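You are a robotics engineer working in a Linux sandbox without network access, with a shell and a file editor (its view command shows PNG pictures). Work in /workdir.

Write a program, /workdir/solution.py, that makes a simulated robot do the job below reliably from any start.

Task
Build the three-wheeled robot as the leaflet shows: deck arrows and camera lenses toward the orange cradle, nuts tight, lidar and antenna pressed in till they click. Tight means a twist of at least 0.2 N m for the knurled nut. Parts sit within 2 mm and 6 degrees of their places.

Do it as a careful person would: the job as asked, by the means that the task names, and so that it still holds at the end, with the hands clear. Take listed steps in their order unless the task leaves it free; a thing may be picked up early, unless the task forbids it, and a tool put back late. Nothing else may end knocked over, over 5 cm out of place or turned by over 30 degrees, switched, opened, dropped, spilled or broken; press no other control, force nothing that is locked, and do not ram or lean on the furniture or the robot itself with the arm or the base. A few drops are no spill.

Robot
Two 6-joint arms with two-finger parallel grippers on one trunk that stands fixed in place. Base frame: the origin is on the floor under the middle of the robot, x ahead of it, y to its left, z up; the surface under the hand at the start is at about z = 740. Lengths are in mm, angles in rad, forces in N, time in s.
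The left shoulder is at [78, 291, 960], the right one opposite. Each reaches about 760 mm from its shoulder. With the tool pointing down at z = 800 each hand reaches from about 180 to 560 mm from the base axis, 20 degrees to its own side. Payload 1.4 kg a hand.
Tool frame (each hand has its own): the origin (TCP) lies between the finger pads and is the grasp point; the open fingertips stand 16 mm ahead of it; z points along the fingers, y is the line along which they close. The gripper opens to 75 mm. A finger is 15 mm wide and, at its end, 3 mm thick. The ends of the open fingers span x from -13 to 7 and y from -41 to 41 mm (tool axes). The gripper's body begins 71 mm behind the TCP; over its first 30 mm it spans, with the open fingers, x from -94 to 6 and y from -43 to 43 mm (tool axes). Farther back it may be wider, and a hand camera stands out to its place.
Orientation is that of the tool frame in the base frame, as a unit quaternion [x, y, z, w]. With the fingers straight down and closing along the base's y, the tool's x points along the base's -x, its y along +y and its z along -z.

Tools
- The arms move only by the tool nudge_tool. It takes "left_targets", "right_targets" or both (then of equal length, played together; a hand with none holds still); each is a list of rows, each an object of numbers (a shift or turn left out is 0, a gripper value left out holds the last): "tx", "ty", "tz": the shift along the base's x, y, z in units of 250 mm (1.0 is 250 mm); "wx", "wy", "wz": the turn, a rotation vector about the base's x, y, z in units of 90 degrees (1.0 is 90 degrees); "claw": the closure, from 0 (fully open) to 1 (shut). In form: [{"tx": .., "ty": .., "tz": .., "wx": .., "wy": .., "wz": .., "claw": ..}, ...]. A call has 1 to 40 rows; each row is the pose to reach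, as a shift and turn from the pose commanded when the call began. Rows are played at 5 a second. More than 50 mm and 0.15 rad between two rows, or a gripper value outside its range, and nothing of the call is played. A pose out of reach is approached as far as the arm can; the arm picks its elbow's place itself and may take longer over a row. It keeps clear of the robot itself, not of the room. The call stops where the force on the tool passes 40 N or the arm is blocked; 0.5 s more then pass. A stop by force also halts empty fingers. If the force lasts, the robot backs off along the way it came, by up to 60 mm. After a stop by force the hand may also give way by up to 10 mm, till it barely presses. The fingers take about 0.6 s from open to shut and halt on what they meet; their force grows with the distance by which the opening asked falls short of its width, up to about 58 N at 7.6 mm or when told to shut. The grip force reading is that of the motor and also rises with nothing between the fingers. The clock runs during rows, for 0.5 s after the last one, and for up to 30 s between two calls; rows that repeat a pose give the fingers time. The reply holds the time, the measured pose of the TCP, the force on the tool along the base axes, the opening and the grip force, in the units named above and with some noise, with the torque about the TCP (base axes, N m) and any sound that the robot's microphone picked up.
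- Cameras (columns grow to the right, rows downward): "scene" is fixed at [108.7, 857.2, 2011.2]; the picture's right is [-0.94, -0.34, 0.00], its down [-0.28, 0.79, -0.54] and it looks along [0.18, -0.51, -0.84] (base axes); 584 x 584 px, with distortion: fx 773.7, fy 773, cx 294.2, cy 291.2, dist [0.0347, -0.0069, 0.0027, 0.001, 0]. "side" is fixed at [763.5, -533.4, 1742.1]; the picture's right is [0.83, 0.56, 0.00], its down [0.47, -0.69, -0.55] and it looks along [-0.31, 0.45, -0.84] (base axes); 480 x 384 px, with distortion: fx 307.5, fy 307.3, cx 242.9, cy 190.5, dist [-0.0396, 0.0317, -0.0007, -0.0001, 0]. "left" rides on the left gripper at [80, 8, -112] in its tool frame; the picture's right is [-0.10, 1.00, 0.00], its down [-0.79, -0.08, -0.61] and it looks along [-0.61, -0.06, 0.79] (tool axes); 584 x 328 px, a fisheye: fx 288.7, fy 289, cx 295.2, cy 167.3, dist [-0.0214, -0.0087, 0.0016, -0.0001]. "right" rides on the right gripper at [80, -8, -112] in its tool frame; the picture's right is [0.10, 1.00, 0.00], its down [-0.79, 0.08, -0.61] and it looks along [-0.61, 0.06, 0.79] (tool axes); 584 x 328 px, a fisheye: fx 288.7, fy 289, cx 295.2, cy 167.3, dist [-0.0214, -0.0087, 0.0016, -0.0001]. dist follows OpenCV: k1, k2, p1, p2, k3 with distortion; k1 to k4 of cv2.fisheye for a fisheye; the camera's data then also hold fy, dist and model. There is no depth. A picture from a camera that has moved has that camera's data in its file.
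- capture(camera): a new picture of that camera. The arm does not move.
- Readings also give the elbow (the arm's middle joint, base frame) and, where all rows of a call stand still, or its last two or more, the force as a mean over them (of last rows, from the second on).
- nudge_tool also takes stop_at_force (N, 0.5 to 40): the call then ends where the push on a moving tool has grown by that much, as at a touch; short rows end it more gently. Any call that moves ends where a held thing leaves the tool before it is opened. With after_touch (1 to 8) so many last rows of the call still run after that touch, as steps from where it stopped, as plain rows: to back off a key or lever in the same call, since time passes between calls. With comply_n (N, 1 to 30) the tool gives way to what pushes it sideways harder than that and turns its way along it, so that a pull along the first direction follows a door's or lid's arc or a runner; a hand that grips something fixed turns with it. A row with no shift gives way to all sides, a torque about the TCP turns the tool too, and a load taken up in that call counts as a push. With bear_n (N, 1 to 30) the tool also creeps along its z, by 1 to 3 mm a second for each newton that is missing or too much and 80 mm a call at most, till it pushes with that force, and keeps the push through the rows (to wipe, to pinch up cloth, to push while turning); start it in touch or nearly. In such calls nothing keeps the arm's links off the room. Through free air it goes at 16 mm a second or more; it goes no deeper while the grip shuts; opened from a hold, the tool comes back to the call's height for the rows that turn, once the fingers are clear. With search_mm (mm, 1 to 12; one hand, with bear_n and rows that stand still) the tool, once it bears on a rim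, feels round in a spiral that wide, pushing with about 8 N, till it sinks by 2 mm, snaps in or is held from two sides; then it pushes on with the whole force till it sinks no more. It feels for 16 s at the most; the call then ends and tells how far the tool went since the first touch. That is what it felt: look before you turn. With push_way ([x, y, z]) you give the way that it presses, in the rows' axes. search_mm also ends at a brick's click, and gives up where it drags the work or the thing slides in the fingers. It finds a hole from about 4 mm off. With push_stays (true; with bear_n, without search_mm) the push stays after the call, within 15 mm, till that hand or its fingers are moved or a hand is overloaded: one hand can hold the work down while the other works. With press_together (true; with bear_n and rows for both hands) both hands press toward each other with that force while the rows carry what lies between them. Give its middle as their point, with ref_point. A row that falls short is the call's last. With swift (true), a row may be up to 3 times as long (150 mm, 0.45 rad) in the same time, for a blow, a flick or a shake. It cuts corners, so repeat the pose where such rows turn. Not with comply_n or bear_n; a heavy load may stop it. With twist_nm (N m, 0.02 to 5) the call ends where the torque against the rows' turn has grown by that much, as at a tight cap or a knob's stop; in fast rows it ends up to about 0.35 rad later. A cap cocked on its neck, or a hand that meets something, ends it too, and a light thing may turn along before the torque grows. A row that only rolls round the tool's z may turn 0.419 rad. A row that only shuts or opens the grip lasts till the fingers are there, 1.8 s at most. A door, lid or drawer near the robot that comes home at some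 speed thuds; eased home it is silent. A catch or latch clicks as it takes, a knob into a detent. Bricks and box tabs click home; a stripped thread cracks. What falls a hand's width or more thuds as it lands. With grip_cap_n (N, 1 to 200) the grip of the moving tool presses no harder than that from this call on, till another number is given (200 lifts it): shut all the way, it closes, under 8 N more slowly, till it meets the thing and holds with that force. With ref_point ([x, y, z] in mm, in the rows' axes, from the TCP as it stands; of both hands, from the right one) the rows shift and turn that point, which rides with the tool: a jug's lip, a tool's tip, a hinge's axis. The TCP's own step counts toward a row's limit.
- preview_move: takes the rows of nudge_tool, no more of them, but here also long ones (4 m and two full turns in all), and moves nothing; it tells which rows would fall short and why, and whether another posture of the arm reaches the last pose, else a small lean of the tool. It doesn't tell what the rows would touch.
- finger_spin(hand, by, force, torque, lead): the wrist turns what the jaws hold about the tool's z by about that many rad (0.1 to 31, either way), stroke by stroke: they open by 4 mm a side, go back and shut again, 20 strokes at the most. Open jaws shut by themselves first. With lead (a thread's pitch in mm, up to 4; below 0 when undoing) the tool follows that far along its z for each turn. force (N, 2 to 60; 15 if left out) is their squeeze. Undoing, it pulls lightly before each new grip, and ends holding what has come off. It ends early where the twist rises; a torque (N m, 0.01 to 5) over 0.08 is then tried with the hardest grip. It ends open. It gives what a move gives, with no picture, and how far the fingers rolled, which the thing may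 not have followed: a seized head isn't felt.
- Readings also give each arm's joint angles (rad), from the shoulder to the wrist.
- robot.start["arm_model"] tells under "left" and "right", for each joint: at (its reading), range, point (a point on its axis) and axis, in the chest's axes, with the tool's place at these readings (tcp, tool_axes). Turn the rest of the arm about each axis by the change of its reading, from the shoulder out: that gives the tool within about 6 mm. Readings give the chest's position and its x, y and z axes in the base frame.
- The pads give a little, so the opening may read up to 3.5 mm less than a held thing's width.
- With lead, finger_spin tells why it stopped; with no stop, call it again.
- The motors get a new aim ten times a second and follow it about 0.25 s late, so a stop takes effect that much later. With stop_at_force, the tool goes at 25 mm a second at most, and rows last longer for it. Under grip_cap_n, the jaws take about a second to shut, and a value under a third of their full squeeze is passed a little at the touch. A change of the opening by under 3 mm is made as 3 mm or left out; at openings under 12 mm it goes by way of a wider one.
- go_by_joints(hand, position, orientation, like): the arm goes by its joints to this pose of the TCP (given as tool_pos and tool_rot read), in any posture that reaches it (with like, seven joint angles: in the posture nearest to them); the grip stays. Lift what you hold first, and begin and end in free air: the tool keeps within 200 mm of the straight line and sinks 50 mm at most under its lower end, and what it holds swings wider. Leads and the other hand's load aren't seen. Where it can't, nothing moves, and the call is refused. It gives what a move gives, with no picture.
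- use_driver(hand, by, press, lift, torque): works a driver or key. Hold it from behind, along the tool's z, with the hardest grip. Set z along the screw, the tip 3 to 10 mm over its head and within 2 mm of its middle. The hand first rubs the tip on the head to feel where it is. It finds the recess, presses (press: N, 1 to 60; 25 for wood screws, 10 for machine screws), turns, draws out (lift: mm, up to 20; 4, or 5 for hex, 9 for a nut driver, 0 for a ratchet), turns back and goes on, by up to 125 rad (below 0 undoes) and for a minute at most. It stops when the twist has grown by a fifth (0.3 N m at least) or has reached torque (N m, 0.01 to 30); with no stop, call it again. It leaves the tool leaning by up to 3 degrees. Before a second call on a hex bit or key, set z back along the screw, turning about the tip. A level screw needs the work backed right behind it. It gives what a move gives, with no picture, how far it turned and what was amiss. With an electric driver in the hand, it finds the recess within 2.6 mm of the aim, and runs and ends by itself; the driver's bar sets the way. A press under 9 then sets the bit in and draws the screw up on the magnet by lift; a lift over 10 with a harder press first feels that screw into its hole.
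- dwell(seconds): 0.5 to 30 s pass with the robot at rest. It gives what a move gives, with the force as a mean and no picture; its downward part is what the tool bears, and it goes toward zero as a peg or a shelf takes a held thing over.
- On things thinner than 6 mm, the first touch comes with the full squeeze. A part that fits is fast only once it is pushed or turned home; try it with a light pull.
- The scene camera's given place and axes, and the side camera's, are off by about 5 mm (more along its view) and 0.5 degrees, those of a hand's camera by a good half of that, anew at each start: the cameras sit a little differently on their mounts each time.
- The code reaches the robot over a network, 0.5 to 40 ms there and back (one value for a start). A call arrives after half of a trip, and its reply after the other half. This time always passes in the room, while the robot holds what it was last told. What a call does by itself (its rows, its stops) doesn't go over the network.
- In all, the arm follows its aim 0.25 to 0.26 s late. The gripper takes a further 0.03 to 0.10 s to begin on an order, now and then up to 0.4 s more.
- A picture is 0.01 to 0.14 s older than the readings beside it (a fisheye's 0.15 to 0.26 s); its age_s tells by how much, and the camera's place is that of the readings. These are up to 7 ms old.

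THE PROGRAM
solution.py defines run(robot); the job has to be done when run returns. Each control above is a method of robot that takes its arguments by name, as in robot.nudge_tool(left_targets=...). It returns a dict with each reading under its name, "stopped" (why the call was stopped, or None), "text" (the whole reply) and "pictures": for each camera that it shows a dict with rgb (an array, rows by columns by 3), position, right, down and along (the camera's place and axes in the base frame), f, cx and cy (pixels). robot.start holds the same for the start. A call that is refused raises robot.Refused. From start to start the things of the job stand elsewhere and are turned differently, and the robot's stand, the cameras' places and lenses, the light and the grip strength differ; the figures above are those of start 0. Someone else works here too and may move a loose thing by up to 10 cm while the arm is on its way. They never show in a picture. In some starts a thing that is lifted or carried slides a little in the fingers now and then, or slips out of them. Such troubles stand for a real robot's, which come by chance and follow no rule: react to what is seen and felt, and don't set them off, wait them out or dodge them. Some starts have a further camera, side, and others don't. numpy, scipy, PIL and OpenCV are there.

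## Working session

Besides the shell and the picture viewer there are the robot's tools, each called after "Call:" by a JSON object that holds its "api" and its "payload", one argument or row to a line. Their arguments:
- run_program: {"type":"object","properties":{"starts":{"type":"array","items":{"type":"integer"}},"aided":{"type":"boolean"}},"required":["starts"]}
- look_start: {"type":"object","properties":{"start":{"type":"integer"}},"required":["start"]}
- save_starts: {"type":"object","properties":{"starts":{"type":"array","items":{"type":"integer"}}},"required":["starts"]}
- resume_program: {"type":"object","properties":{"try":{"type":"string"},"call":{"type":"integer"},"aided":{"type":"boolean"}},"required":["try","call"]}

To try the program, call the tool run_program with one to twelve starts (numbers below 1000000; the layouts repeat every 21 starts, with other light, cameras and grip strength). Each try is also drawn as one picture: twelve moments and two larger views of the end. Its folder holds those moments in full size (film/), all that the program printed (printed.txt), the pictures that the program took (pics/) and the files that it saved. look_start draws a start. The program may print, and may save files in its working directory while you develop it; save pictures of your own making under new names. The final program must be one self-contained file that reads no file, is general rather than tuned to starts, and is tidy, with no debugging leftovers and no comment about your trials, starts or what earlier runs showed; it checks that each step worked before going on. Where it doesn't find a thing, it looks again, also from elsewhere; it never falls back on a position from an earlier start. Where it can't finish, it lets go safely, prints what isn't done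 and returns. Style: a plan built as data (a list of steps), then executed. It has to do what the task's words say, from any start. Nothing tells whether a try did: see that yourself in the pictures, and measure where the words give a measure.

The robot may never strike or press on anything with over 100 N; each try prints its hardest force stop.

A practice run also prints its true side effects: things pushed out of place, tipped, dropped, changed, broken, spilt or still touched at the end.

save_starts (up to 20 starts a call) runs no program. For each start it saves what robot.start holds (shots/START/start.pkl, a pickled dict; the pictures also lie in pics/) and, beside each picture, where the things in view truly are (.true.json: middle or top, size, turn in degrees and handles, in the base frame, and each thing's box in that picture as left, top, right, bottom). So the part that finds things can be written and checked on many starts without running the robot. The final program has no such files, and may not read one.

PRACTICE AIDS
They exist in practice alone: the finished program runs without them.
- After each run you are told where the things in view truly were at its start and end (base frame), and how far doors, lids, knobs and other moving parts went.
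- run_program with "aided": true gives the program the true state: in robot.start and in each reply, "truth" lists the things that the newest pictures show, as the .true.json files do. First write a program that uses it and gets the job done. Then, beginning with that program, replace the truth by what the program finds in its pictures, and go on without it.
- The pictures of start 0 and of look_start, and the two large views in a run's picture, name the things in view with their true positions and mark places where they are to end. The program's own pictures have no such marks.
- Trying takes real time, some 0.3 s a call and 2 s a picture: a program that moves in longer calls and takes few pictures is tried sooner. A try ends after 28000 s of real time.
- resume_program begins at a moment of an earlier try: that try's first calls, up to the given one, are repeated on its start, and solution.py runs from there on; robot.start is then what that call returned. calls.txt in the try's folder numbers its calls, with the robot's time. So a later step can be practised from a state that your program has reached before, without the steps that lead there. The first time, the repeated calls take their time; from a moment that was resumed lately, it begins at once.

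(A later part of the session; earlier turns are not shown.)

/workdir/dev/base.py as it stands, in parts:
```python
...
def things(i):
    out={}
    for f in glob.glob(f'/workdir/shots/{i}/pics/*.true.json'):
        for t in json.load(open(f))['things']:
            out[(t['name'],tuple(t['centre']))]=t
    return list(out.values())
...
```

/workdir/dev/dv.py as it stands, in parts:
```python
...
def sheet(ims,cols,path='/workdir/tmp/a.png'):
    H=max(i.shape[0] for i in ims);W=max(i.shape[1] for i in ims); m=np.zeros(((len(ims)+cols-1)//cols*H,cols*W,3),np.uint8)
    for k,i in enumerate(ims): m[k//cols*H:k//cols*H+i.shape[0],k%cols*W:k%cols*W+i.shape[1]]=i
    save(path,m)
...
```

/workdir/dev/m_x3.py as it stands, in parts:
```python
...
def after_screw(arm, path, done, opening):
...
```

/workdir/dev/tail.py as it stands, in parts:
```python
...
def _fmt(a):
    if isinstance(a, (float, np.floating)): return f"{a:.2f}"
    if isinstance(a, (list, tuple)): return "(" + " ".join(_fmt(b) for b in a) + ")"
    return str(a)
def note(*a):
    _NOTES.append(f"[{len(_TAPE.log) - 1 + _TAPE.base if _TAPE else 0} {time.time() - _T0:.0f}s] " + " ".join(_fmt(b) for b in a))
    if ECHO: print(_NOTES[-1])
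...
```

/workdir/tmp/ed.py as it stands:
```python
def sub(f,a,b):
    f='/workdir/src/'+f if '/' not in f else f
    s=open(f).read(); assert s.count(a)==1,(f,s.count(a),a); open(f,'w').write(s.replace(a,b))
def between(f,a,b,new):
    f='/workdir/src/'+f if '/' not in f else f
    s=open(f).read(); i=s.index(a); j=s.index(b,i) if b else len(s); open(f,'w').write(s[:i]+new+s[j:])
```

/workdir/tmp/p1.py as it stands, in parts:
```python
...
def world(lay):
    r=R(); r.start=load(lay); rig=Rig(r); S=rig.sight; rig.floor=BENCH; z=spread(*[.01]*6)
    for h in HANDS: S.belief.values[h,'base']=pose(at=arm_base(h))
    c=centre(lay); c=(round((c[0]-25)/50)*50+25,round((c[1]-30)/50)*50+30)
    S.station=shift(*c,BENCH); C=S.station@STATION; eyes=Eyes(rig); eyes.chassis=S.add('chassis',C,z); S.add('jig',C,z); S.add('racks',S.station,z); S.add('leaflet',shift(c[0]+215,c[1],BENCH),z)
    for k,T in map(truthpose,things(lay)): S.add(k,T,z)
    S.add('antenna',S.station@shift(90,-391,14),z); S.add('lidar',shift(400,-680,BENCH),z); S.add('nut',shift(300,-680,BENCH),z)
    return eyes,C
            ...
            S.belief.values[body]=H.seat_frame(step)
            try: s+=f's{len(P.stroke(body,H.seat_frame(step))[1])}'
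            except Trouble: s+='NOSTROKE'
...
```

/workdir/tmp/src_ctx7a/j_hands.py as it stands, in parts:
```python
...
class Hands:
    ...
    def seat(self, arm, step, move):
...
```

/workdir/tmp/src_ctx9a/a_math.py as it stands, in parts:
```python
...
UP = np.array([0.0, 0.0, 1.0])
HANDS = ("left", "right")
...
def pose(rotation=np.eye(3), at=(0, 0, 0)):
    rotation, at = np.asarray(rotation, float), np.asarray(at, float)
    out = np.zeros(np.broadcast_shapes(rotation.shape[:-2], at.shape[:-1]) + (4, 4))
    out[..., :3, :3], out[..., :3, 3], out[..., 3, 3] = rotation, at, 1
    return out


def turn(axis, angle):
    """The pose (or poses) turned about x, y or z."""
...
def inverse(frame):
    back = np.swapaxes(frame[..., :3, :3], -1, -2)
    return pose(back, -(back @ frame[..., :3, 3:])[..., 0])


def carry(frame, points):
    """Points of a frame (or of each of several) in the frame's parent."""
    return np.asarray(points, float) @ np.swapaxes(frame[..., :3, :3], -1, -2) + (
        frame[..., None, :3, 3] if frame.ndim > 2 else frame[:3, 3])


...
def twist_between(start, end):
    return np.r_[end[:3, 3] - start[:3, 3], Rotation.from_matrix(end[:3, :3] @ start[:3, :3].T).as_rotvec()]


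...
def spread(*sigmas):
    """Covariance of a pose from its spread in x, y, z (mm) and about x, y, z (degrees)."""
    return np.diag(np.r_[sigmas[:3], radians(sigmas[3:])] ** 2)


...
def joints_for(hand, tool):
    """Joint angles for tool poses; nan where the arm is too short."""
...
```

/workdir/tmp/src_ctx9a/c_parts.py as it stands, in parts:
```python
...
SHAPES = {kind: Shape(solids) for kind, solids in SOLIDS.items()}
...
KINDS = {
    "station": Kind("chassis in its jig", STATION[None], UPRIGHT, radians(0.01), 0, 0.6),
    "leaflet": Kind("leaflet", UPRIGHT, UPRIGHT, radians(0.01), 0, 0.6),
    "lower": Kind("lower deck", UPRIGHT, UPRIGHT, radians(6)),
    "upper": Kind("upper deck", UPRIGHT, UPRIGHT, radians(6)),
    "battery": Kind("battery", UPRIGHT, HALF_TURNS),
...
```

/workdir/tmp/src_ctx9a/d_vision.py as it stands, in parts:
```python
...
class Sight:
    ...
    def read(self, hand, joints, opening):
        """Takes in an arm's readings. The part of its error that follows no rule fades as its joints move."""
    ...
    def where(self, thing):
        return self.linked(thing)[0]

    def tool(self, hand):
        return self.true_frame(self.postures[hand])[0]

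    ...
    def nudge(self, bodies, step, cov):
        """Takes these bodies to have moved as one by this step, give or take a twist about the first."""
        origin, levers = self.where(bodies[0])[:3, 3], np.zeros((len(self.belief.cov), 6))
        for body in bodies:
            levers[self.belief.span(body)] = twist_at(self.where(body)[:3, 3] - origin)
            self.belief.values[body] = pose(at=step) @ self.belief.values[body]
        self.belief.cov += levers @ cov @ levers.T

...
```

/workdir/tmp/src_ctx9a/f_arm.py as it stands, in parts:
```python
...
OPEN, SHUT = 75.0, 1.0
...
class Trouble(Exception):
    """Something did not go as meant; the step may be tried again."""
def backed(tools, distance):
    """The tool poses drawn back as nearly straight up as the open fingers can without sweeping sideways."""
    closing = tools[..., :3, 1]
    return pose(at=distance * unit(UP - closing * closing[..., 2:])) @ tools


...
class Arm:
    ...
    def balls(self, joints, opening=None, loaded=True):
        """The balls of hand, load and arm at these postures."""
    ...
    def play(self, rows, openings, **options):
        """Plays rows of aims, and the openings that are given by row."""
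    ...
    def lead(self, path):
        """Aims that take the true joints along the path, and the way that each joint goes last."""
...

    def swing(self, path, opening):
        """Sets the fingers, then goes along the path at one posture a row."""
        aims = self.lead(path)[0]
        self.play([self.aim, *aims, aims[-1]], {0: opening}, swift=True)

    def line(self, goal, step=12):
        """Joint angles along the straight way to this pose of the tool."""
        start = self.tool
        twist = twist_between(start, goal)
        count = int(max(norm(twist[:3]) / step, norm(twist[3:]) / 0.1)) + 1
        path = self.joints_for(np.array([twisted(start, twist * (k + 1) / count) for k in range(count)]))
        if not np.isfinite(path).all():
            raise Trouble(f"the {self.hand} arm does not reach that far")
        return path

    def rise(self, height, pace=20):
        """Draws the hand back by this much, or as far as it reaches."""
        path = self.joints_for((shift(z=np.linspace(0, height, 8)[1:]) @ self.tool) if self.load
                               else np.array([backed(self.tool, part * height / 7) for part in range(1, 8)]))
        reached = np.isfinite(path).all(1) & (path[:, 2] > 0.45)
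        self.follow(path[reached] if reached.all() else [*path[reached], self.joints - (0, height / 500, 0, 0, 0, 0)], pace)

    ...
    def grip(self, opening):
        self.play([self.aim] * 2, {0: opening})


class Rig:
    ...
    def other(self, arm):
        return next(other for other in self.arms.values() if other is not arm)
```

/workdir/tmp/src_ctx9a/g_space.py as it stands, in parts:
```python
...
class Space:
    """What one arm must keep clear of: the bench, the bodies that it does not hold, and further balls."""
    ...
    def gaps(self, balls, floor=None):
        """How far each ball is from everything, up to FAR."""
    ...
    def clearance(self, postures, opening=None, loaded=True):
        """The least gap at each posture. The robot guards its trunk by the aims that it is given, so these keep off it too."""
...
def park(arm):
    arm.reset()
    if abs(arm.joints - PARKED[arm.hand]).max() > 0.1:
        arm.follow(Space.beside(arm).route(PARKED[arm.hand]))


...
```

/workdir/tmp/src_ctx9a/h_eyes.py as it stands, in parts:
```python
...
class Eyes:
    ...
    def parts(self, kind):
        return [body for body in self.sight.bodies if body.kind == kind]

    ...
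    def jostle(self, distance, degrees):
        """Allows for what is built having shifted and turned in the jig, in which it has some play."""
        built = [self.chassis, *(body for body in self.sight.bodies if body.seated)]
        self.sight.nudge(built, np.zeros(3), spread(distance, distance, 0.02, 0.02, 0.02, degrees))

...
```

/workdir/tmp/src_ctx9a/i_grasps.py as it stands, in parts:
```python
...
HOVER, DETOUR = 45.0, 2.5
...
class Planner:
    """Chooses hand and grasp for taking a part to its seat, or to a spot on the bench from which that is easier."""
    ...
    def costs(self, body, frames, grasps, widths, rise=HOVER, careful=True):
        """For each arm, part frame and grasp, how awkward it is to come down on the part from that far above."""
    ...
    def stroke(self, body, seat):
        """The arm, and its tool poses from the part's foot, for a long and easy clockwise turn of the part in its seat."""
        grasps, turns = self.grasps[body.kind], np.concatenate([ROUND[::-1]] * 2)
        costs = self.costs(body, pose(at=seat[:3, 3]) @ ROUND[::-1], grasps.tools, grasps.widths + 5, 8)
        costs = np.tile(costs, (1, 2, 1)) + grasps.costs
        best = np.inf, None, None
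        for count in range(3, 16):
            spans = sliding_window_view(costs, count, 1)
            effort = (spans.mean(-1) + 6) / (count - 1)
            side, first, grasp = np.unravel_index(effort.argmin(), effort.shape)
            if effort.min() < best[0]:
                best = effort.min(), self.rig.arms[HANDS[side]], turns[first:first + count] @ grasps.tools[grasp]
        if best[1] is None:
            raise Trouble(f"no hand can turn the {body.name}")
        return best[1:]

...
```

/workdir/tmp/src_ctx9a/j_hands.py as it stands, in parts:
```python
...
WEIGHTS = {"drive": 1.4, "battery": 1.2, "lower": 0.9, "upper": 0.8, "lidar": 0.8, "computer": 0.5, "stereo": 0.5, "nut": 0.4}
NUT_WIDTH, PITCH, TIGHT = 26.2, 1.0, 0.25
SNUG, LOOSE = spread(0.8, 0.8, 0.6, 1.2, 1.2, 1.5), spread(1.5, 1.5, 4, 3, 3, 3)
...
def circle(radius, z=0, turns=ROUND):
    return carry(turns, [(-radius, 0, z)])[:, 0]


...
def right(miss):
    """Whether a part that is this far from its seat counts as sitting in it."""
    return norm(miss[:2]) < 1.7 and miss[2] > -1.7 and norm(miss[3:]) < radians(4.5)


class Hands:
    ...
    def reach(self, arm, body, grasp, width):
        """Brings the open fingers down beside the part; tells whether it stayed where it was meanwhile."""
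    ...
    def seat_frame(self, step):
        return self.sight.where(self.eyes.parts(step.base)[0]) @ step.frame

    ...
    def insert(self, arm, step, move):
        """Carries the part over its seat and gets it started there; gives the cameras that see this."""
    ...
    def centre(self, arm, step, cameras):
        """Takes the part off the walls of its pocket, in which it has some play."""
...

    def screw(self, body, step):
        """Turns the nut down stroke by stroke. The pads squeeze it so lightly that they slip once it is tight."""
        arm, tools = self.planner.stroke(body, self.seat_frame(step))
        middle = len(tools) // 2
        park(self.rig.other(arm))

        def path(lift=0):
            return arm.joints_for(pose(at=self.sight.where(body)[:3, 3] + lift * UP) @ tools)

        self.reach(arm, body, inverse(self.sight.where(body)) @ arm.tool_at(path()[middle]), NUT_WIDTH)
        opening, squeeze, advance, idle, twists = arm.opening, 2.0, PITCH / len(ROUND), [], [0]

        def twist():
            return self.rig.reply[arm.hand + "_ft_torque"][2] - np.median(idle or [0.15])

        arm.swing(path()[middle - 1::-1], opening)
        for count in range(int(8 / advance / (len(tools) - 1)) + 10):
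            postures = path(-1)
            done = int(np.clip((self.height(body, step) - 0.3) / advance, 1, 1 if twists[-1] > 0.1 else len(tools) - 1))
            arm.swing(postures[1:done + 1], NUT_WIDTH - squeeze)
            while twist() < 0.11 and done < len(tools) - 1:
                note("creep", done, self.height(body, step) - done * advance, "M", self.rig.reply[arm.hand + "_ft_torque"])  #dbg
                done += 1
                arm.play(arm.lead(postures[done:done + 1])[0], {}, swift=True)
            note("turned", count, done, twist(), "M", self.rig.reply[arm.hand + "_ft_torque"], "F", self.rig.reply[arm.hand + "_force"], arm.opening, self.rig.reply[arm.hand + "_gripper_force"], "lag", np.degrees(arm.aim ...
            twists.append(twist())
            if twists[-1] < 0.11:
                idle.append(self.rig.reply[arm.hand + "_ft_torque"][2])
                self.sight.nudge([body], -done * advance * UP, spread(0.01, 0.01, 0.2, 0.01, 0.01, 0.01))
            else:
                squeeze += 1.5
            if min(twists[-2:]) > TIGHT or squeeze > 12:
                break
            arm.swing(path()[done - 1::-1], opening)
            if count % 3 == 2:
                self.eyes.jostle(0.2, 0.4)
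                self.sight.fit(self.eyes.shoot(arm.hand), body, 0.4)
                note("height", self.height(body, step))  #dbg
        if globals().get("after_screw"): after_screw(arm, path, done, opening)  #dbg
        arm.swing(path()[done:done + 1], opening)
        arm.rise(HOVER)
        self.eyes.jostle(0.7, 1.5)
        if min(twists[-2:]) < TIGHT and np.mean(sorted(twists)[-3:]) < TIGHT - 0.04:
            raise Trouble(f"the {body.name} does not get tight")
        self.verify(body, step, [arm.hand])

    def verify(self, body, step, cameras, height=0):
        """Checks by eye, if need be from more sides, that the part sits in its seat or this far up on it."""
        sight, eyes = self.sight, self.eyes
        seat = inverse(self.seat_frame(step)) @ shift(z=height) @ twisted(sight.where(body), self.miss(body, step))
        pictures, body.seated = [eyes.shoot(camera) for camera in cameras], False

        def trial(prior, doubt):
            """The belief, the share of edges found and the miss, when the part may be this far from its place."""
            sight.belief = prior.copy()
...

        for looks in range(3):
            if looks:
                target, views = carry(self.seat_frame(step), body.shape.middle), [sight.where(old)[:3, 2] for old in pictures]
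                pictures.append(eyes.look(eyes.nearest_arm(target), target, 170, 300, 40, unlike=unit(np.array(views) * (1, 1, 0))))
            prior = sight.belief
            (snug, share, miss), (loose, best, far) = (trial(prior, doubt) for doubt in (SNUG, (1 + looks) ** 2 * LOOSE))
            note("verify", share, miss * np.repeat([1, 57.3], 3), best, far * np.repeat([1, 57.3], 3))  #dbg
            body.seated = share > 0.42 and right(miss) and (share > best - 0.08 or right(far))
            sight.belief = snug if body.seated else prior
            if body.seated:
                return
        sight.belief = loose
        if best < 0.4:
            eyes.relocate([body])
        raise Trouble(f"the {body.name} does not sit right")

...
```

```bash
cd /workdir; python - <<'EOF'
exec(open('tmp/ed.py').read())
between('src/j_hands.py','    def screw(self, body, step):','    def verify(self','''    def screw(self, body, step):
        """Turns the nut down stroke by stroke, and feels with a short stroke now and then whether it has got tight.

        The pads slip on the nut at a twist that grows with their squeeze, so they cannot strip its thread.
        """
        arm, first, span = self.planner.stroke(body, self.seat_frame(step))
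        park(self.rig.other(arm))

        def tools(angles):
            return pose(at=self.sight.where(body)[:3, 3]) @ turn("z", -angles) @ first

        def sweep(legs):
            """Turns the hand from angle to angle; each leg has its opening, and a leg of no length waits for that."""
            angles, openings = [], {}
            for start, end, width in legs:
                openings[len(angles) + 1] = width
                shares = np.linspace(0, 1, int(abs(end - start) / 0.41) + 2)
                angles += list(start + (end - start) * np.maximum(shares, 0.01))
            arm.swing(arm.joints_for(tools(np.array(angles))), openings)

        if not self.reach(arm, body, inverse(self.sight.where(body)) @ tools(np.array(span / 2)), NUT_WIDTH):
            raise Trouble(f"the {body.name} is not on its stud")
        wide, narrow, advance, idle, twists = arm.opening, NUT_WIDTH - 2, PITCH * span / (2 * np.pi), [], [0]
        legs = [(span / 2, 0, wide)]
        for _ in range(int(4 / advance) + 12):
            sweep([*legs, (0, 0, narrow), (0, FEEL, narrow)])
            felt = self.rig.reply[arm.hand + "_ft_torque"][2]
            twists.append(felt - np.median(idle or [0.15]))
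            note("turned", len(legs), twists[-1], "h", self.height(body, step), "M", self.rig.reply[arm.hand + "_ft_torque"], "F", self.rig.reply[arm.hand + "_force"], arm.opening, self.rig.reply[arm.hand + "_gripper_force"], "lag", np.degrees(arm.aim - arm.reading), "off", twist_between(tools(np.array(FEEL)), arm.tool)[:3] @ arm.tool[:3, :3])  #dbg
            if min(twists[-2:]) > TIGHT or narrow < NUT_WIDTH - 11:
                break
            if max(twists[-2:]) > 0.11:
                arm.grip(wide)
                legs, narrow = [(FEEL, 0, wide)], narrow - 1.5 * (twists[-1] > 0.11)
            else:
                idle.append(felt)
                height, narrow = self.height(body, step), NUT_WIDTH - 2
                count = int(np.clip((height - 0.2) / advance, 1, 2 / advance))
                self.sight.nudge([body], -min(0.9 * count * advance, height) * UP, spread(0.01, 0.01, 0.2, 0.01, 0.01, 0.01))
                legs = [(FEEL, span, narrow), (span, 0, wide), *[(0, span, narrow), (span, 0, wide)] * (count - 1)]
        arm.grip(wide)
        if globals().get("after_screw"): after_screw(arm, body, step, tools, sweep, wide)  #dbg
        arm.rise(HOVER)
        self.eyes.jostle(0.7, 1.5)
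        if min(twists[-2:]) < TIGHT and np.mean(sorted(twists)[-3:]) < TIGHT - 0.04:
            raise Trouble(f"the {body.name} does not get tight")
        self.verify(body, step, [arm.hand])

''')
sub('src/j_hands.py','NUT_WIDTH, PITCH, TIGHT = 26.2, 1.0, 0.25','NUT_WIDTH, PITCH, TIGHT, FEEL = 26.2, 1.0, 0.25, radians(15)')
between('src/f_arm.py','    def swing(self','    def line(self','''    def swing(self, path, openings):
        """Goes along the path at one posture a row, and sets the openings that are given by posture."""
        aims = self.lead(path)[0]
        self.play([*aims, aims[-1]], {row + len(aims) - len(path): opening for row, opening in openings.items()}, swift=True)

''')
sub('src/i_grasps.py','''"""The arm, and its tool poses from the part's foot, for a long and easy clockwise turn of the part in its seat."""''','''"""The arm, its first tool pose from the part's foot and the angle for a long and easy clockwise turn of the part."""''')
sub('src/i_grasps.py','turns[first:first + count] @ grasps.tools[grasp]','turns[first] @ grasps.tools[grasp], (count - 1) * radians(15)')
sub('src/j_hands.py','''            body.seated = share > 0.42 and right(miss) and (share > best - 0.08 or right(far))
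            sight.belief = snug if body.seated else prior
            if body.seated:
                return
''','''            if share > 0.42 and right(miss) and (share > best - 0.08 or right(far)):
                sight.belief, body.seated = snug, not height
                return
            sight.belief = prior
''')
EOF
grep -n "def turn" -A12 src/a_math.py; grep -n "def nudge" -A14 src/d_vision.py; grep -n "def tie" -A22 src/d_vision.py; sed -i 's/len(P.stroke(body,H.seat_frame(step))\[1\])/np.degrees(P.stroke(body,H.seat_frame(step))[2]):.0f/' tmp/p1.py
```

```text
36:def turn(axis, angle):
37-    """The pose (or poses) turned about x, y or z."""
38-    angle = np.asarray(angle, float)
39-    i, j = {"x": (1, 2), "y": (2, 0), "z": (0, 1)}[axis]
40-    out = np.tile(np.eye(4), angle.shape + (1, 1))
41-    out[..., i, i] = out[..., j, j] = np.cos(angle)
42-    out[..., j, i], out[..., i, j] = np.sin(angle), -np.sin(angle)
43-    return out
44-
45-
46-def shift(x=0.0, y=0.0, z=0.0):
47-    return pose(at=np.stack(np.broadcast_arrays(x, y, z), -1))
48-
312:    def nudge(self, bodies, step, cov):
313-        """Takes these bodies to have moved as one by this step, give or take a twist about the first."""
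314-        origin, levers = self.where(bodies[0])[:3, 3], np.zeros((len(self.belief.cov), 6))
315-        for body in bodies:
316-            levers[self.belief.span(body)] = twist_at(self.where(body)[:3, 3] - origin)
317-            self.belief.values[body] = pose(at=step) @ self.belief.values[body]
318-        self.belief.cov += levers @ cov @ levers.T
319-
320-    def on_bench(self, points, margin=5):
321-        spot = carry(inverse(self.station), points)[..., :2]
322-        return ((spot > BENCH_AREA[0] + margin) & (spot < BENCH_AREA[1] - margin)).all(-1)
323-
324-    def cast(self, picture, rays, skip=None):
325-        """Depth, material and normal that each ray of the picture should meet."""
326-        camera = self.where(picture)
306:    def tie(self, body, base, frame, cov):
307-        """Takes the body to be at this frame, give or take the covariance, and to share the errors of the base."""
308-        base_frame, parts = self.linked(base)
309-        lever = twist_at(frame[:3, 3] - base_frame[:3, 3])
310-        self.belief.put(body, frame, cov, {block: lever @ part for block, part in parts.items()})
311-
312-    def nudge(self, bodies, step, cov):
313-        """Takes these bodies to have moved as one by this step, give or take a twist about the first."""
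314-        origin, levers = self.where(bodies[0])[:3, 3], np.zeros((len(self.belief.cov), 6))
315-        for body in bodies:
316-            levers[self.belief.span(body)] = twist_at(self.where(body)[:3, 3] - origin)
317-            self.belief.values[body] = pose(at=step) @ self.belief.values[body]
318-        self.belief.cov += levers @ cov @ levers.T
319-
320-    def on_bench(self, points, margin=5):
321-        spot = carry(inverse(self.station), points)[..., :2]
322-        return ((spot > BENCH_AREA[0] + margin) & (spot < BENCH_AREA[1] - margin)).all(-1)
323-
324-    def cast(self, picture, rays, skip=None):
325-        """Depth, material and normal that each ray of the picture should meet."""
326-        camera = self.where(picture)
327-        origin, ways = camera[:3, 3], rays @ camera[:3, :3].T
328-        depth = np.where(ways[:, 2] < -0.01, (BENCH - origin[2]) / np.minimum(ways[:, 2], -0.01), 1e5)
```

```bash
cd /workdir; python - <<'EOF'
exec(open('tmp/ed.py').read())
sub('src/j_hands.py','''        wide, narrow, advance, idle, twists = arm.opening, NUT_WIDTH - 2, PITCH * span / (2 * np.pi), [], [0]
        legs = [(span / 2, 0, wide)]
        for _ in range(int(4 / advance) + 12):
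            sweep([*legs, (0, 0, narrow), (0, FEEL, narrow)])
            felt = self.rig.reply[arm.hand + "_ft_torque"][2]
            twists.append(felt - np.median(idle or [0.15]))
''','''        wide, narrow, advance = arm.opening, NUT_WIDTH - 2, PITCH * span / (2 * np.pi)
        idle, twists, legs = [sweep([(span / 2, 0, wide), (0, FEEL, wide)])], [0], [(FEEL, 0, wide)]
        for _ in range(int(4 / advance) + 12):
            felt = sweep([*legs, (0, 0, narrow), (0, FEEL, narrow)])
            twists.append(felt - np.median(idle))
''')
sub('src/j_hands.py','''"""Turns the hand from angle to angle; each leg has its opening, and a leg of no length waits for that."""''','''"""Turns the hand from angle to angle, each leg with its opening; gives the twist at the end."""''')
sub('src/j_hands.py','''            arm.swing(arm.joints_for(tools(np.array(angles))), openings)
''','''            arm.swing(arm.joints_for(tools(np.array(angles))), openings)
            return self.rig.reply[arm.hand + "_ft_torque"][2]
''')
sub('src/j_hands.py','/ 0.41) + 2','/ 0.4) + 2')
sub('src/j_hands.py','''        if globals().get("after_screw"): after_screw(arm, body, step, tools, sweep, wide)  #dbg
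''','')
EOF
cat > tmp/rad.py <<'EOF'
exec(open('/workdir/tmp/p1.py').read().split("if __name__")[0])
rows={}
for lay in range(21):
    c=centre(lay)
    for k,T in map(truthpose,things(lay)):
        m=carry(T,SHAPES[k].middle); r=min(np.hypot(m[0]-60,m[1]-s*300) for s in (1,-1))
        rows.setdefault(k,[]).append((r,lay,m,c,T))
for k,v in rows.items():
    v.sort(key=lambda e:-e[0]); rel=np.array([e[2][:2]-e[3][:2] for e in v])
    print(k,len(v),'rel x',rel[:,0].min().round(),rel[:,0].max().round(),'y',rel[:,1].min().round(),rel[:,1].max().round(),'minx',min(e[2][0] for e in v).round(),' | '.join(f"{e[0]:.0f}(L{e[1]} yaw{(np.degrees(np.arctan2(e[4][1,0],e[4][0,0])-np.arctan2(e[2][1]-300*np.sign(e[2][1]),e[2][0]-60)))%180:.0f})" for e in v[:7]))
EOF
python tmp/rad.py; ls shots/7 shots/7/pics; sed -n 1,60p dev/dv.py
```

```text
drive 63 rel x -207.0 85.0 y -61.0 506.0 minx 203.0 497(L5 yaw18) | 494(L8 yaw164) | 487(L16 yaw168) | 485(L10 yaw138) | 481(L7 yaw153) | 465(L8 yaw166) | 449(L14 yaw111)
short 63 rel x -206.0 192.0 y -556.0 156.0 minx 219.0 649(L2 yaw9) | 607(L18 yaw169) | 573(L16 yaw156) | 554(L12 yaw131) | 550(L8 yaw52) | 548(L17 yaw146) | 539(L13 yaw52)
long 63 rel x -216.0 237.0 y -534.0 -3.0 minx 238.0 706(L2 yaw74) | 619(L13 yaw79) | 584(L18 yaw105) | 574(L5 yaw38) | 571(L19 yaw56) | 552(L10 yaw150) | 536(L16 yaw145)
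lower 21 rel x 11.0 99.0 y 213.0 331.0 minx 452.0 567(L1 yaw96) | 563(L10 yaw91) | 561(L20 yaw4) | 552(L15 yaw82) | 550(L7 yaw106) | 547(L5 yaw3) | 527(L9 yaw110)
upper 21 rel x 45.0 99.0 y -259.0 -235.0 minx 420.0 568(L9 yaw170) | 568(L20 yaw170) | 530(L10 yaw164) | 530(L13 yaw164) | 530(L15 yaw164) | 519(L1 yaw169) | 513(L7 yaw6)
battery 21 rel x -162.0 253.0 y 99.0 502.0 minx 272.0 727(L10 yaw128) | 672(L5 yaw10) | 669(L20 yaw67) | 662(L3 yaw38) | 615(L18 yaw99) | 609(L6 yaw83) | 592(L15 yaw139)
computer 21 rel x -142.0 311.0 y 215.0 482.0 minx 348.0 727(L18 yaw62) | 716(L9 yaw89) | 699(L13 yaw145) | 695(L20 yaw61) | 680(L4 yaw9) | 673(L1 yaw11) | 672(L2 yaw88)
stereo 21 rel x -181.0 255.0 y -506.0 -48.0 minx 276.0 720(L13 yaw154) | 601(L17 yaw145) | 536(L19 yaw51) | 451(L4 yaw174) | 448(L20 yaw35) | 422(L5 yaw180) | 420(L9 yaw177)
nut 42 rel x -187.0 228.0 y -507.0 100.0 minx 240.0 699(L9 yaw63) | 698(L5 yaw166) | 658(L2 yaw136) | 636(L18 yaw100) | 634(L20 yaw24) | 620(L8 yaw148) | 580(L17 yaw151)
shots/7:
pics
start.pkl

shots/7/pics:
000_left.json
000_left.png
000_left.true.json
000_right.json
000_right.png
000_right.true.json
000_scene.json
000_scene.png
000_scene.true.json
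000_side.json
000_side.png
000_side.true.json
import sys,pickle,glob,json,time,os
sys.path.insert(0,'/workdir/dev')
for f in sorted(glob.glob('/workdir/src/*.py'))+['/workdir/dev/tail.py']: exec(compile(open(f).read(),f,'exec'))
from base import runlog,pics,load,things,save
ECHO=True; SAVE=False
def rundir(run):
    a=str(run).split('_'); return glob.glob(f'/workdir/runs/{int(a[0]):03d}_'+('start'+a[1] if len(a)>1 else '*'))[0]
def tape(run):
    L=pickle.load(open(rundir(run)+'/tape.pkl','rb'))
    for e in L:
        for p in e[2].get('pictures',{}).values(): p['rgb']=cv2.imdecode(np.frombuffer(p['rgb'],np.uint8),1)
    return L
def state(run,n): return thaw(open(f'{rundir(run)}/state_{n}.bin','rb').read())
class Replay:
    """feeds the recorded replies in order, whatever is asked"""
    class Refused(Exception): pass
    class End(BaseException): pass
    def __init__(s,L,i=0,stop=None): s.L=L; s.i=i; s.start=L[i][2]; s.stop=stop or len(L)-1
    def __getattr__(s,name):
        def call(**kw):
            if s.i>=s.stop: raise Replay.End()
            s.i+=1; e=s.L[s.i]
            assert e[0]==name and set(e[1])>={k for k in kw if 'targets' in k} and e[1].get('camera')==kw.get('camera'),(s.i,e[0],list(e[1]),name,list(kw))
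            return e[2]
        return call
def rd(S,r):
    for h in HANDS:
        q=np.array(r[h+'_joint angles']); s=SIDE[h]; q=np.array([s*q[0],q[1],q[3],q[4],s*(q[5]-np.pi/2),s*q[6]])
        S.read(h,q,r[h+'_gripper_width'])
def draw(S,pic,bodies,sc=2,label=''):
    im=cv2.resize((255*(pic.rgb/255.)**.75).astype(np.uint8),None,fx=sc,fy=sc,interpolation=cv2.INTER_CUBIC)
    for b in bodies:
        e=S.edges(pic,b,1500)
        if e is None: continue
        for p,t in zip(e.pixels,e.trust):
            x,y=np.round((p+.5)*sc-.5).astype(int); im[y:y+1+(sc>2),x:x+1+(sc>2)]=(0,255,0) if t>.9 else (255,0,255)
    cv2.putText(im,str(label),(4,14),0,.5,(255,255,0),1); return im
def sheet(ims,cols,path='/workdir/tmp/a.png'):
    H=max(i.shape[0] for i in ims);W=max(i.shape[1] for i in ims); m=np.zeros(((len(ims)+cols-1)//cols*H,cols*W,3),np.uint8)
    for k,i in enumerate(ims): m[k//cols*H:k//cols*H+i.shape[0],k%cols*W:k%cols*W+i.shape[1]]=i
    save(path,m)
def truthpose(t):
    n=t['name']; c=np.array(t['centre']); Y=turn('z',radians(t['yaw'])); P=pose(at=c)@Y
    if n=='drive unit': return 'drive',P@turn('y',-radians(min(t['tilt'],11.5)))@shift(6)
    if 'spacer' in n: return n.split()[0],P@turn('x',radians(t['tilt']))
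    if 'deck' in n: return n.split()[0],P@turn('z',-np.pi/2)@shift(z=-t['size'][2]/2)
    k={'robot battery':'battery','robot computer':'computer','stereo camera':'stereo','knurled nut':'nut'}[n]
    return k,P@turn('z',-np.pi/2)@shift(z=-t['size'][2]/2)
CENTRES={0:(425,-20),4:(475,-70),6:(475,30)}
def centre(lay):
    if lay%21 in CENTRES: return CENTRES[lay%21]
    c=[t['centre'] for t in things(lay%21) if t['name']=='upper deck'][0]; return c[0]-45,c[1]+235

def views(run):
    """yields (index, camera, picture data, last readings) and every reading in between via cb"""
    L=tape(run); return L
class Feed:
    """walks a tape: readings go into the rig, pictures are returned"""
    def __init__(s,run,rig=None,i=0):
        s.L=tape(run); s.i=i; s.start=s.L[0][2]; s.rig=rig or Rig(s); s.S=s.rig.sight
```

```bash
cd /workdir; cat > tmp/map.py <<'EOF'
exec(open('/workdir/tmp/p1.py').read().split("if __name__")[0])
ims=[]
for lay in map(int,sys.argv[1:]):
    eyes,C=world(lay); S=eyes.sight; sc=0.55
    im=np.full((int(900*sc),int(1400*sc),3),255,np.uint8)
    px=lambda p:np.stack([(700-p[...,1])*sc,(900-p[...,0])*sc],-1).round().astype(np.int32)
    for b in S.bodies:
        if b.kind in ('palm','finger+','finger-'): continue
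        pts=px(carry(S.where(b),b.shape.edge_points))
        col={'drive':(0,0,255),'short':(0,0,0),'long':(255,0,0),'battery':(200,160,0),'computer':(160,0,200),'nut':(200,100,0),'lower':(0,150,150)}.get(b.kind,(120,120,120))
        for x,y in pts:
            if 0<=y<im.shape[0] and 0<=x<im.shape[1]: im[y,x]=col
    cv2.polylines(im,[px(carry(S.station,[(-235,-620,0),(465,-620,0),(465,615,0),(-235,615,0)]))],True,(0,160,0))
    for s in (1,-1): cv2.circle(im,tuple(map(int,px(np.array([60,300*s])))),int(688*sc),(200,200,255))
    cv2.putText(im,str(lay),(5,20),0,.7,(0,0,0),2); ims.append(im)
sheet(ims,2)
EOF
python tmp/map.py 7 10 12 9
```

```text
(no output)
```

View /workdir/tmp/a.png

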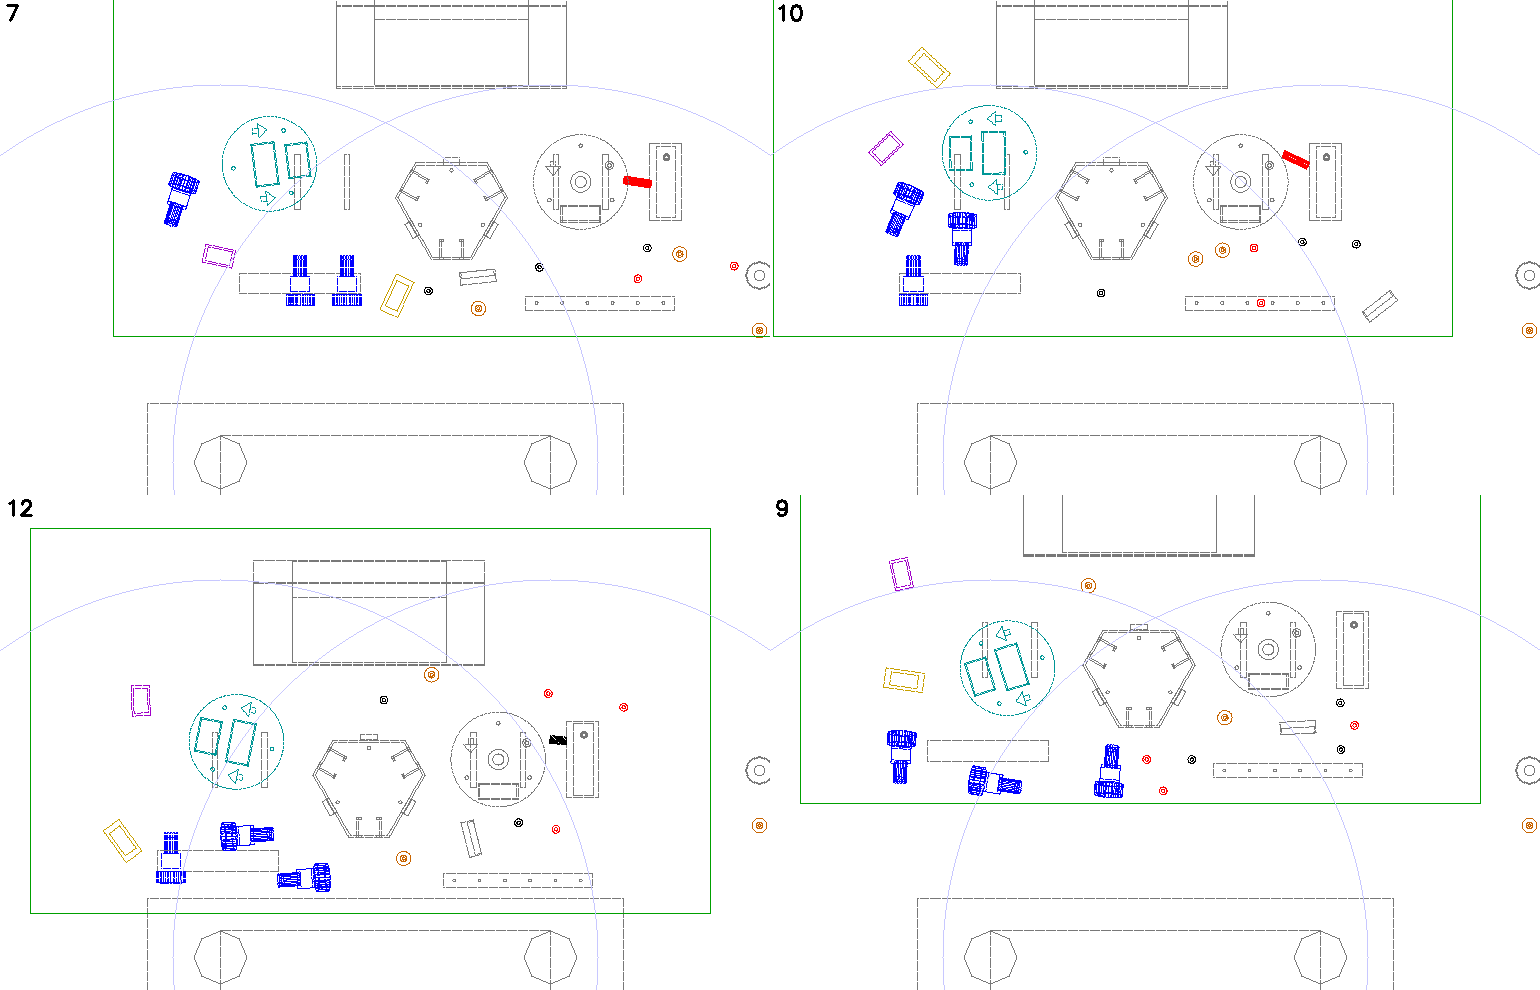

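```bash
cd /workdir; cat > tmp/why.py <<'EOF'
exec(open('/workdir/tmp/p1.py').read().split("if __name__")[0])
def why(lay,kind,near,H=[]):
    eyes,C=world(lay); rig=eyes.rig; S=rig.sight
    if not H: H.append(Planner(rig))
    P=H[0]; P.rig,P.sight=rig,S
    body=min(eyes.parts(kind),key=lambda b:norm(S.where(b)[:2,3]-near)); G=P.grasps[kind]; F=S.where(body)@KINDS[kind].turns
    a=P.costs(body,F,G.tools,G.widths,careful=False); b=P.costs(body,F,G.tools,G.widths)
    print(lay,kind,S.where(body)[:3].round(2).tolist(),'loose',np.isfinite(a).sum((1,2)),'careful',np.isfinite(b).sum((1,2)))
    out=[]
    for side,f,g in np.argwhere(np.isfinite(a)):
        arm=rig.arms[HANDS[side]]; T=F[f]@G.tools[g]; sp=Space(arm,skip=[body]); w=min(G.widths[g]+7,OPEN)
        q=arm.joints_for(np.array([backed(T,h) for h in (0,8.7,24,45)])); balls=arm.balls(q,w,False); gp=sp.gaps(balls); c=sp.clearance(q,w,False)
        k=np.unravel_index(np.nan_to_num(gp).argmin(),gp.shape)
        out.append((np.nan_to_num(c).min(),gp[k],side,k[0],carry(inverse(T),balls[k][:3]).round(),balls[k].round(),np.degrees(q[0]).round(),G.widths[g]))
    out.sort(key=lambda e:-e[0])
    for o in out[:5]: print('   ',*[_fmt(x) for x in o])
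why(10,'long',(610,-315)); why(12,'drive',(203,144)); why(9,'nut',(736,122)); why(7,'drive',(380,340)); why(7,'drive',(380,255)); why(7,'drive',(540,550))
EOF
python tmp/why.py; python -c "
import sys; sys.path.insert(0,'dev')
from base import things
for t in things(10):
    if 'long' in t['name']: print(t)"
```

```text
10 long [[0.91, 0.0, -0.42, 610.0], [-0.42, 0.0, -0.91, -255.0], [0.0, 1.0, 0.0, 747.0]] loose [  0 302] careful [0 0]
    -0.65 -0.65 1 0 [-5. 12. 14.] [ 594. -264.  741.    2.] [  9.  69.  50.  49.   8. -56.] 14
    -0.65 -0.65 1 0 [-5. 12. 14.] [ 596. -260.  741.    2.] [ 10.  70.  48.  50.   9. -56.] 14
    -0.65 -0.65 1 0 [-5. 12. 15.] [ 598. -255.  741.    2.] [ 10.  71.  46.  51.   9. -56.] 14
    -1.21 -1.21 1 0 [ -5. -12.  15.] [ 590. -272.  740.    2.] [ -2.  55.  80.  29.  -1. 112.] 14
    -1.21 -1.21 1 0 [ -5. -12.  14.] [ 592. -268.  740.    2.] [ -1.  55.  79.  29.  -1. 113.] 14
12 drive [[0.07, 1.0, -0.01, 203.41], [-0.98, 0.07, 0.2, 144.13], [0.2, 0.0, 0.98, 762.2]] loose [474 308] careful [0 0]
    0.33 1.70 1 0 [  82.   -8. -115.] [206. -35. 771.  19.] [ 53.  41. 124. -31. -46.   6.] 51.20
    0.21 1.85 1 0 [  5. -31.  14.] [226. 115. 743.   2.] [ 54.  42. 116. -13. -46.  -1.] 51.20
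    -0.14 2.49 1 0 [ -5. -41. -52.] [263.  69. 783.  13.] [ 54.  41. 116. -12. -46.  -1.] 51.20
    -0.19 1.81 1 0 [  5. -31.  14.] [226. 114. 743.   2.] [ 55.  44. 106.   5. -45.  -8.] 51.20
    -0.55 5.84 0 0 [ -5. -31.  15.] [229. 118. 747.   2.] [ -27.   35.  123.   53.   19. -110.] 51.20
9 nut [[0.67, -0.74, 0.0, 736.0], [0.74, 0.67, 0.0, 122.0], [0.0, 0.0, 1.0, 739.5]] loose [3 0] careful [2 0]
    3.17 3.17 0 0 [  82.    8. -115.] [591. 161. 763.  19.] [-15.  82.  36.  10.  -3.  -2.] 26.20
    1.31 1.31 0 0 [ 5. 18. 14.] [742. 139. 743.   2.] [-15.  84.  32.  12.  -3.  -2.] 26.20
    -10.73 -10.73 0 0 [  82.    8. -115.] [606. 197. 763.  19.] [-12.  84.  31.  14.  12.   9.] 26.20
7 drive [[0.93, 0.31, -0.18, 540.6], [-0.3, 0.95, 0.06, 375.18], [0.19, 0.0, 0.98, 762.14]] loose [249   0] careful [224   0]
    30.84 30.84 0 0 [ 5. 23. 14.] [540. 399. 772.   2.] [ 7. 66. 47. 64.  1. 25.] 35.10
    30.20 30.20 0 0 [ 5. 23. 14.] [541. 399. 772.   2.] [ 9. 56. 65. 49.  5. 26.] 35.10
    29.16 29.16 0 0 [ 5. 23. 14.] [542. 399. 771.   2.] [11. 44. 90. 23. 12. 27.] 35.10
    28.91 28.91 0 3 [ 215. -162. -362.] [ 182.  321. 1062.   48.] [10. 49. 79. 36.  9. 27.] 35.10
    28.77 28.77 0 0 [ 5. 23. 15.] [543. 398. 770.   2.] [ 13.  40. 100.  10.  16.  26.] 35.10
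7 drive [[-1.0, -0.0, 0.0, 385.0], [0.0, -1.0, 0.0, 155.0], [0.0, 0.0, 1.0, 771.0]] loose [438 254] careful [292 151]
    24.28 24.28 0 0 [-5. 23. 14.] [390. 178. 782.   2.] [-21.  38.  98.  45.   0. -21.] 35.10
    23.71 23.71 0 0 [-5. 23. 14.] [389. 178. 781.   2.] [-20.  44.  88.  55.   3. -20.] 35.10
    23.61 23.61 0 0 [ 5. 23. 14.] [380. 178. 781.   2.] [-23.  32. 107.  34.  -3. -23.] 35.10
    23.20 23.20 0 0 [-5. 23. 14.] [389. 178. 781.   2.] [-19.  52.  77.  66.   5. -19.] 35.10
    23.01 23.01 0 0 [ 5. 23. 15.] [381. 178. 781.   2.] [-24.  26. 116.  24.  -6. -24.] 35.10
7 drive [[0.93, 0.31, -0.18, 540.6], [-0.3, 0.95, 0.06, 375.18], [0.19, 0.0, 0.98, 762.14]] loose [249   0] careful [224   0]
    30.84 30.84 0 0 [ 5. 23. 14.] [540. 399. 772.   2.] [ 7. 66. 47. 64.  1. 25.] 35.10
    30.20 30.20 0 0 [ 5. 23. 14.] [541. 399. 772.   2.] [ 9. 56. 65. 49.  5. 26.] 35.10
    29.16 29.16 0 0 [ 5. 23. 14.] [542. 399. 771.   2.] [11. 44. 90. 23. 12. 27.] 35.10
    28.91 28.91 0 3 [ 215. -162. -362.] [ 182.  321. 1062.   48.] [10. 49. 79. 36.  9. 27.] 35.10
    28.77 28.77 0 0 [ 5. 23. 15.] [543. 398. 770.   2.] [ 13.  40. 100.  10.  16.  26.] 35.10
{'name': 'long spacer', 'centre': [450.0, -179.0, 765.0], 'size': [15.0, 15.0, 50.0], 'yaw': 168.0, 'tilt': 0, 'foot_top_z': [740.0, 790.0], 'box': [132, 142, 152, 167]}
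{'name': 'long spacer', 'centre': [610.0, -255.0, 747.0], 'size': [15.0, 15.0, 50.0], 'yaw': -25.0, 'tilt': 90, 'foot_top_z': [737.0, 757.0], 'box': [142, 201, 156, 211]}
{'name': 'long spacer', 'centre': [350.0, -192.0, 771.0], 'size': [15.0, 15.0, 50.0], 'yaw': -154.0, 'tilt': 0, 'foot_top_z': [746.0, 796.0], 'box': [96, 96, 121, 122]}
```

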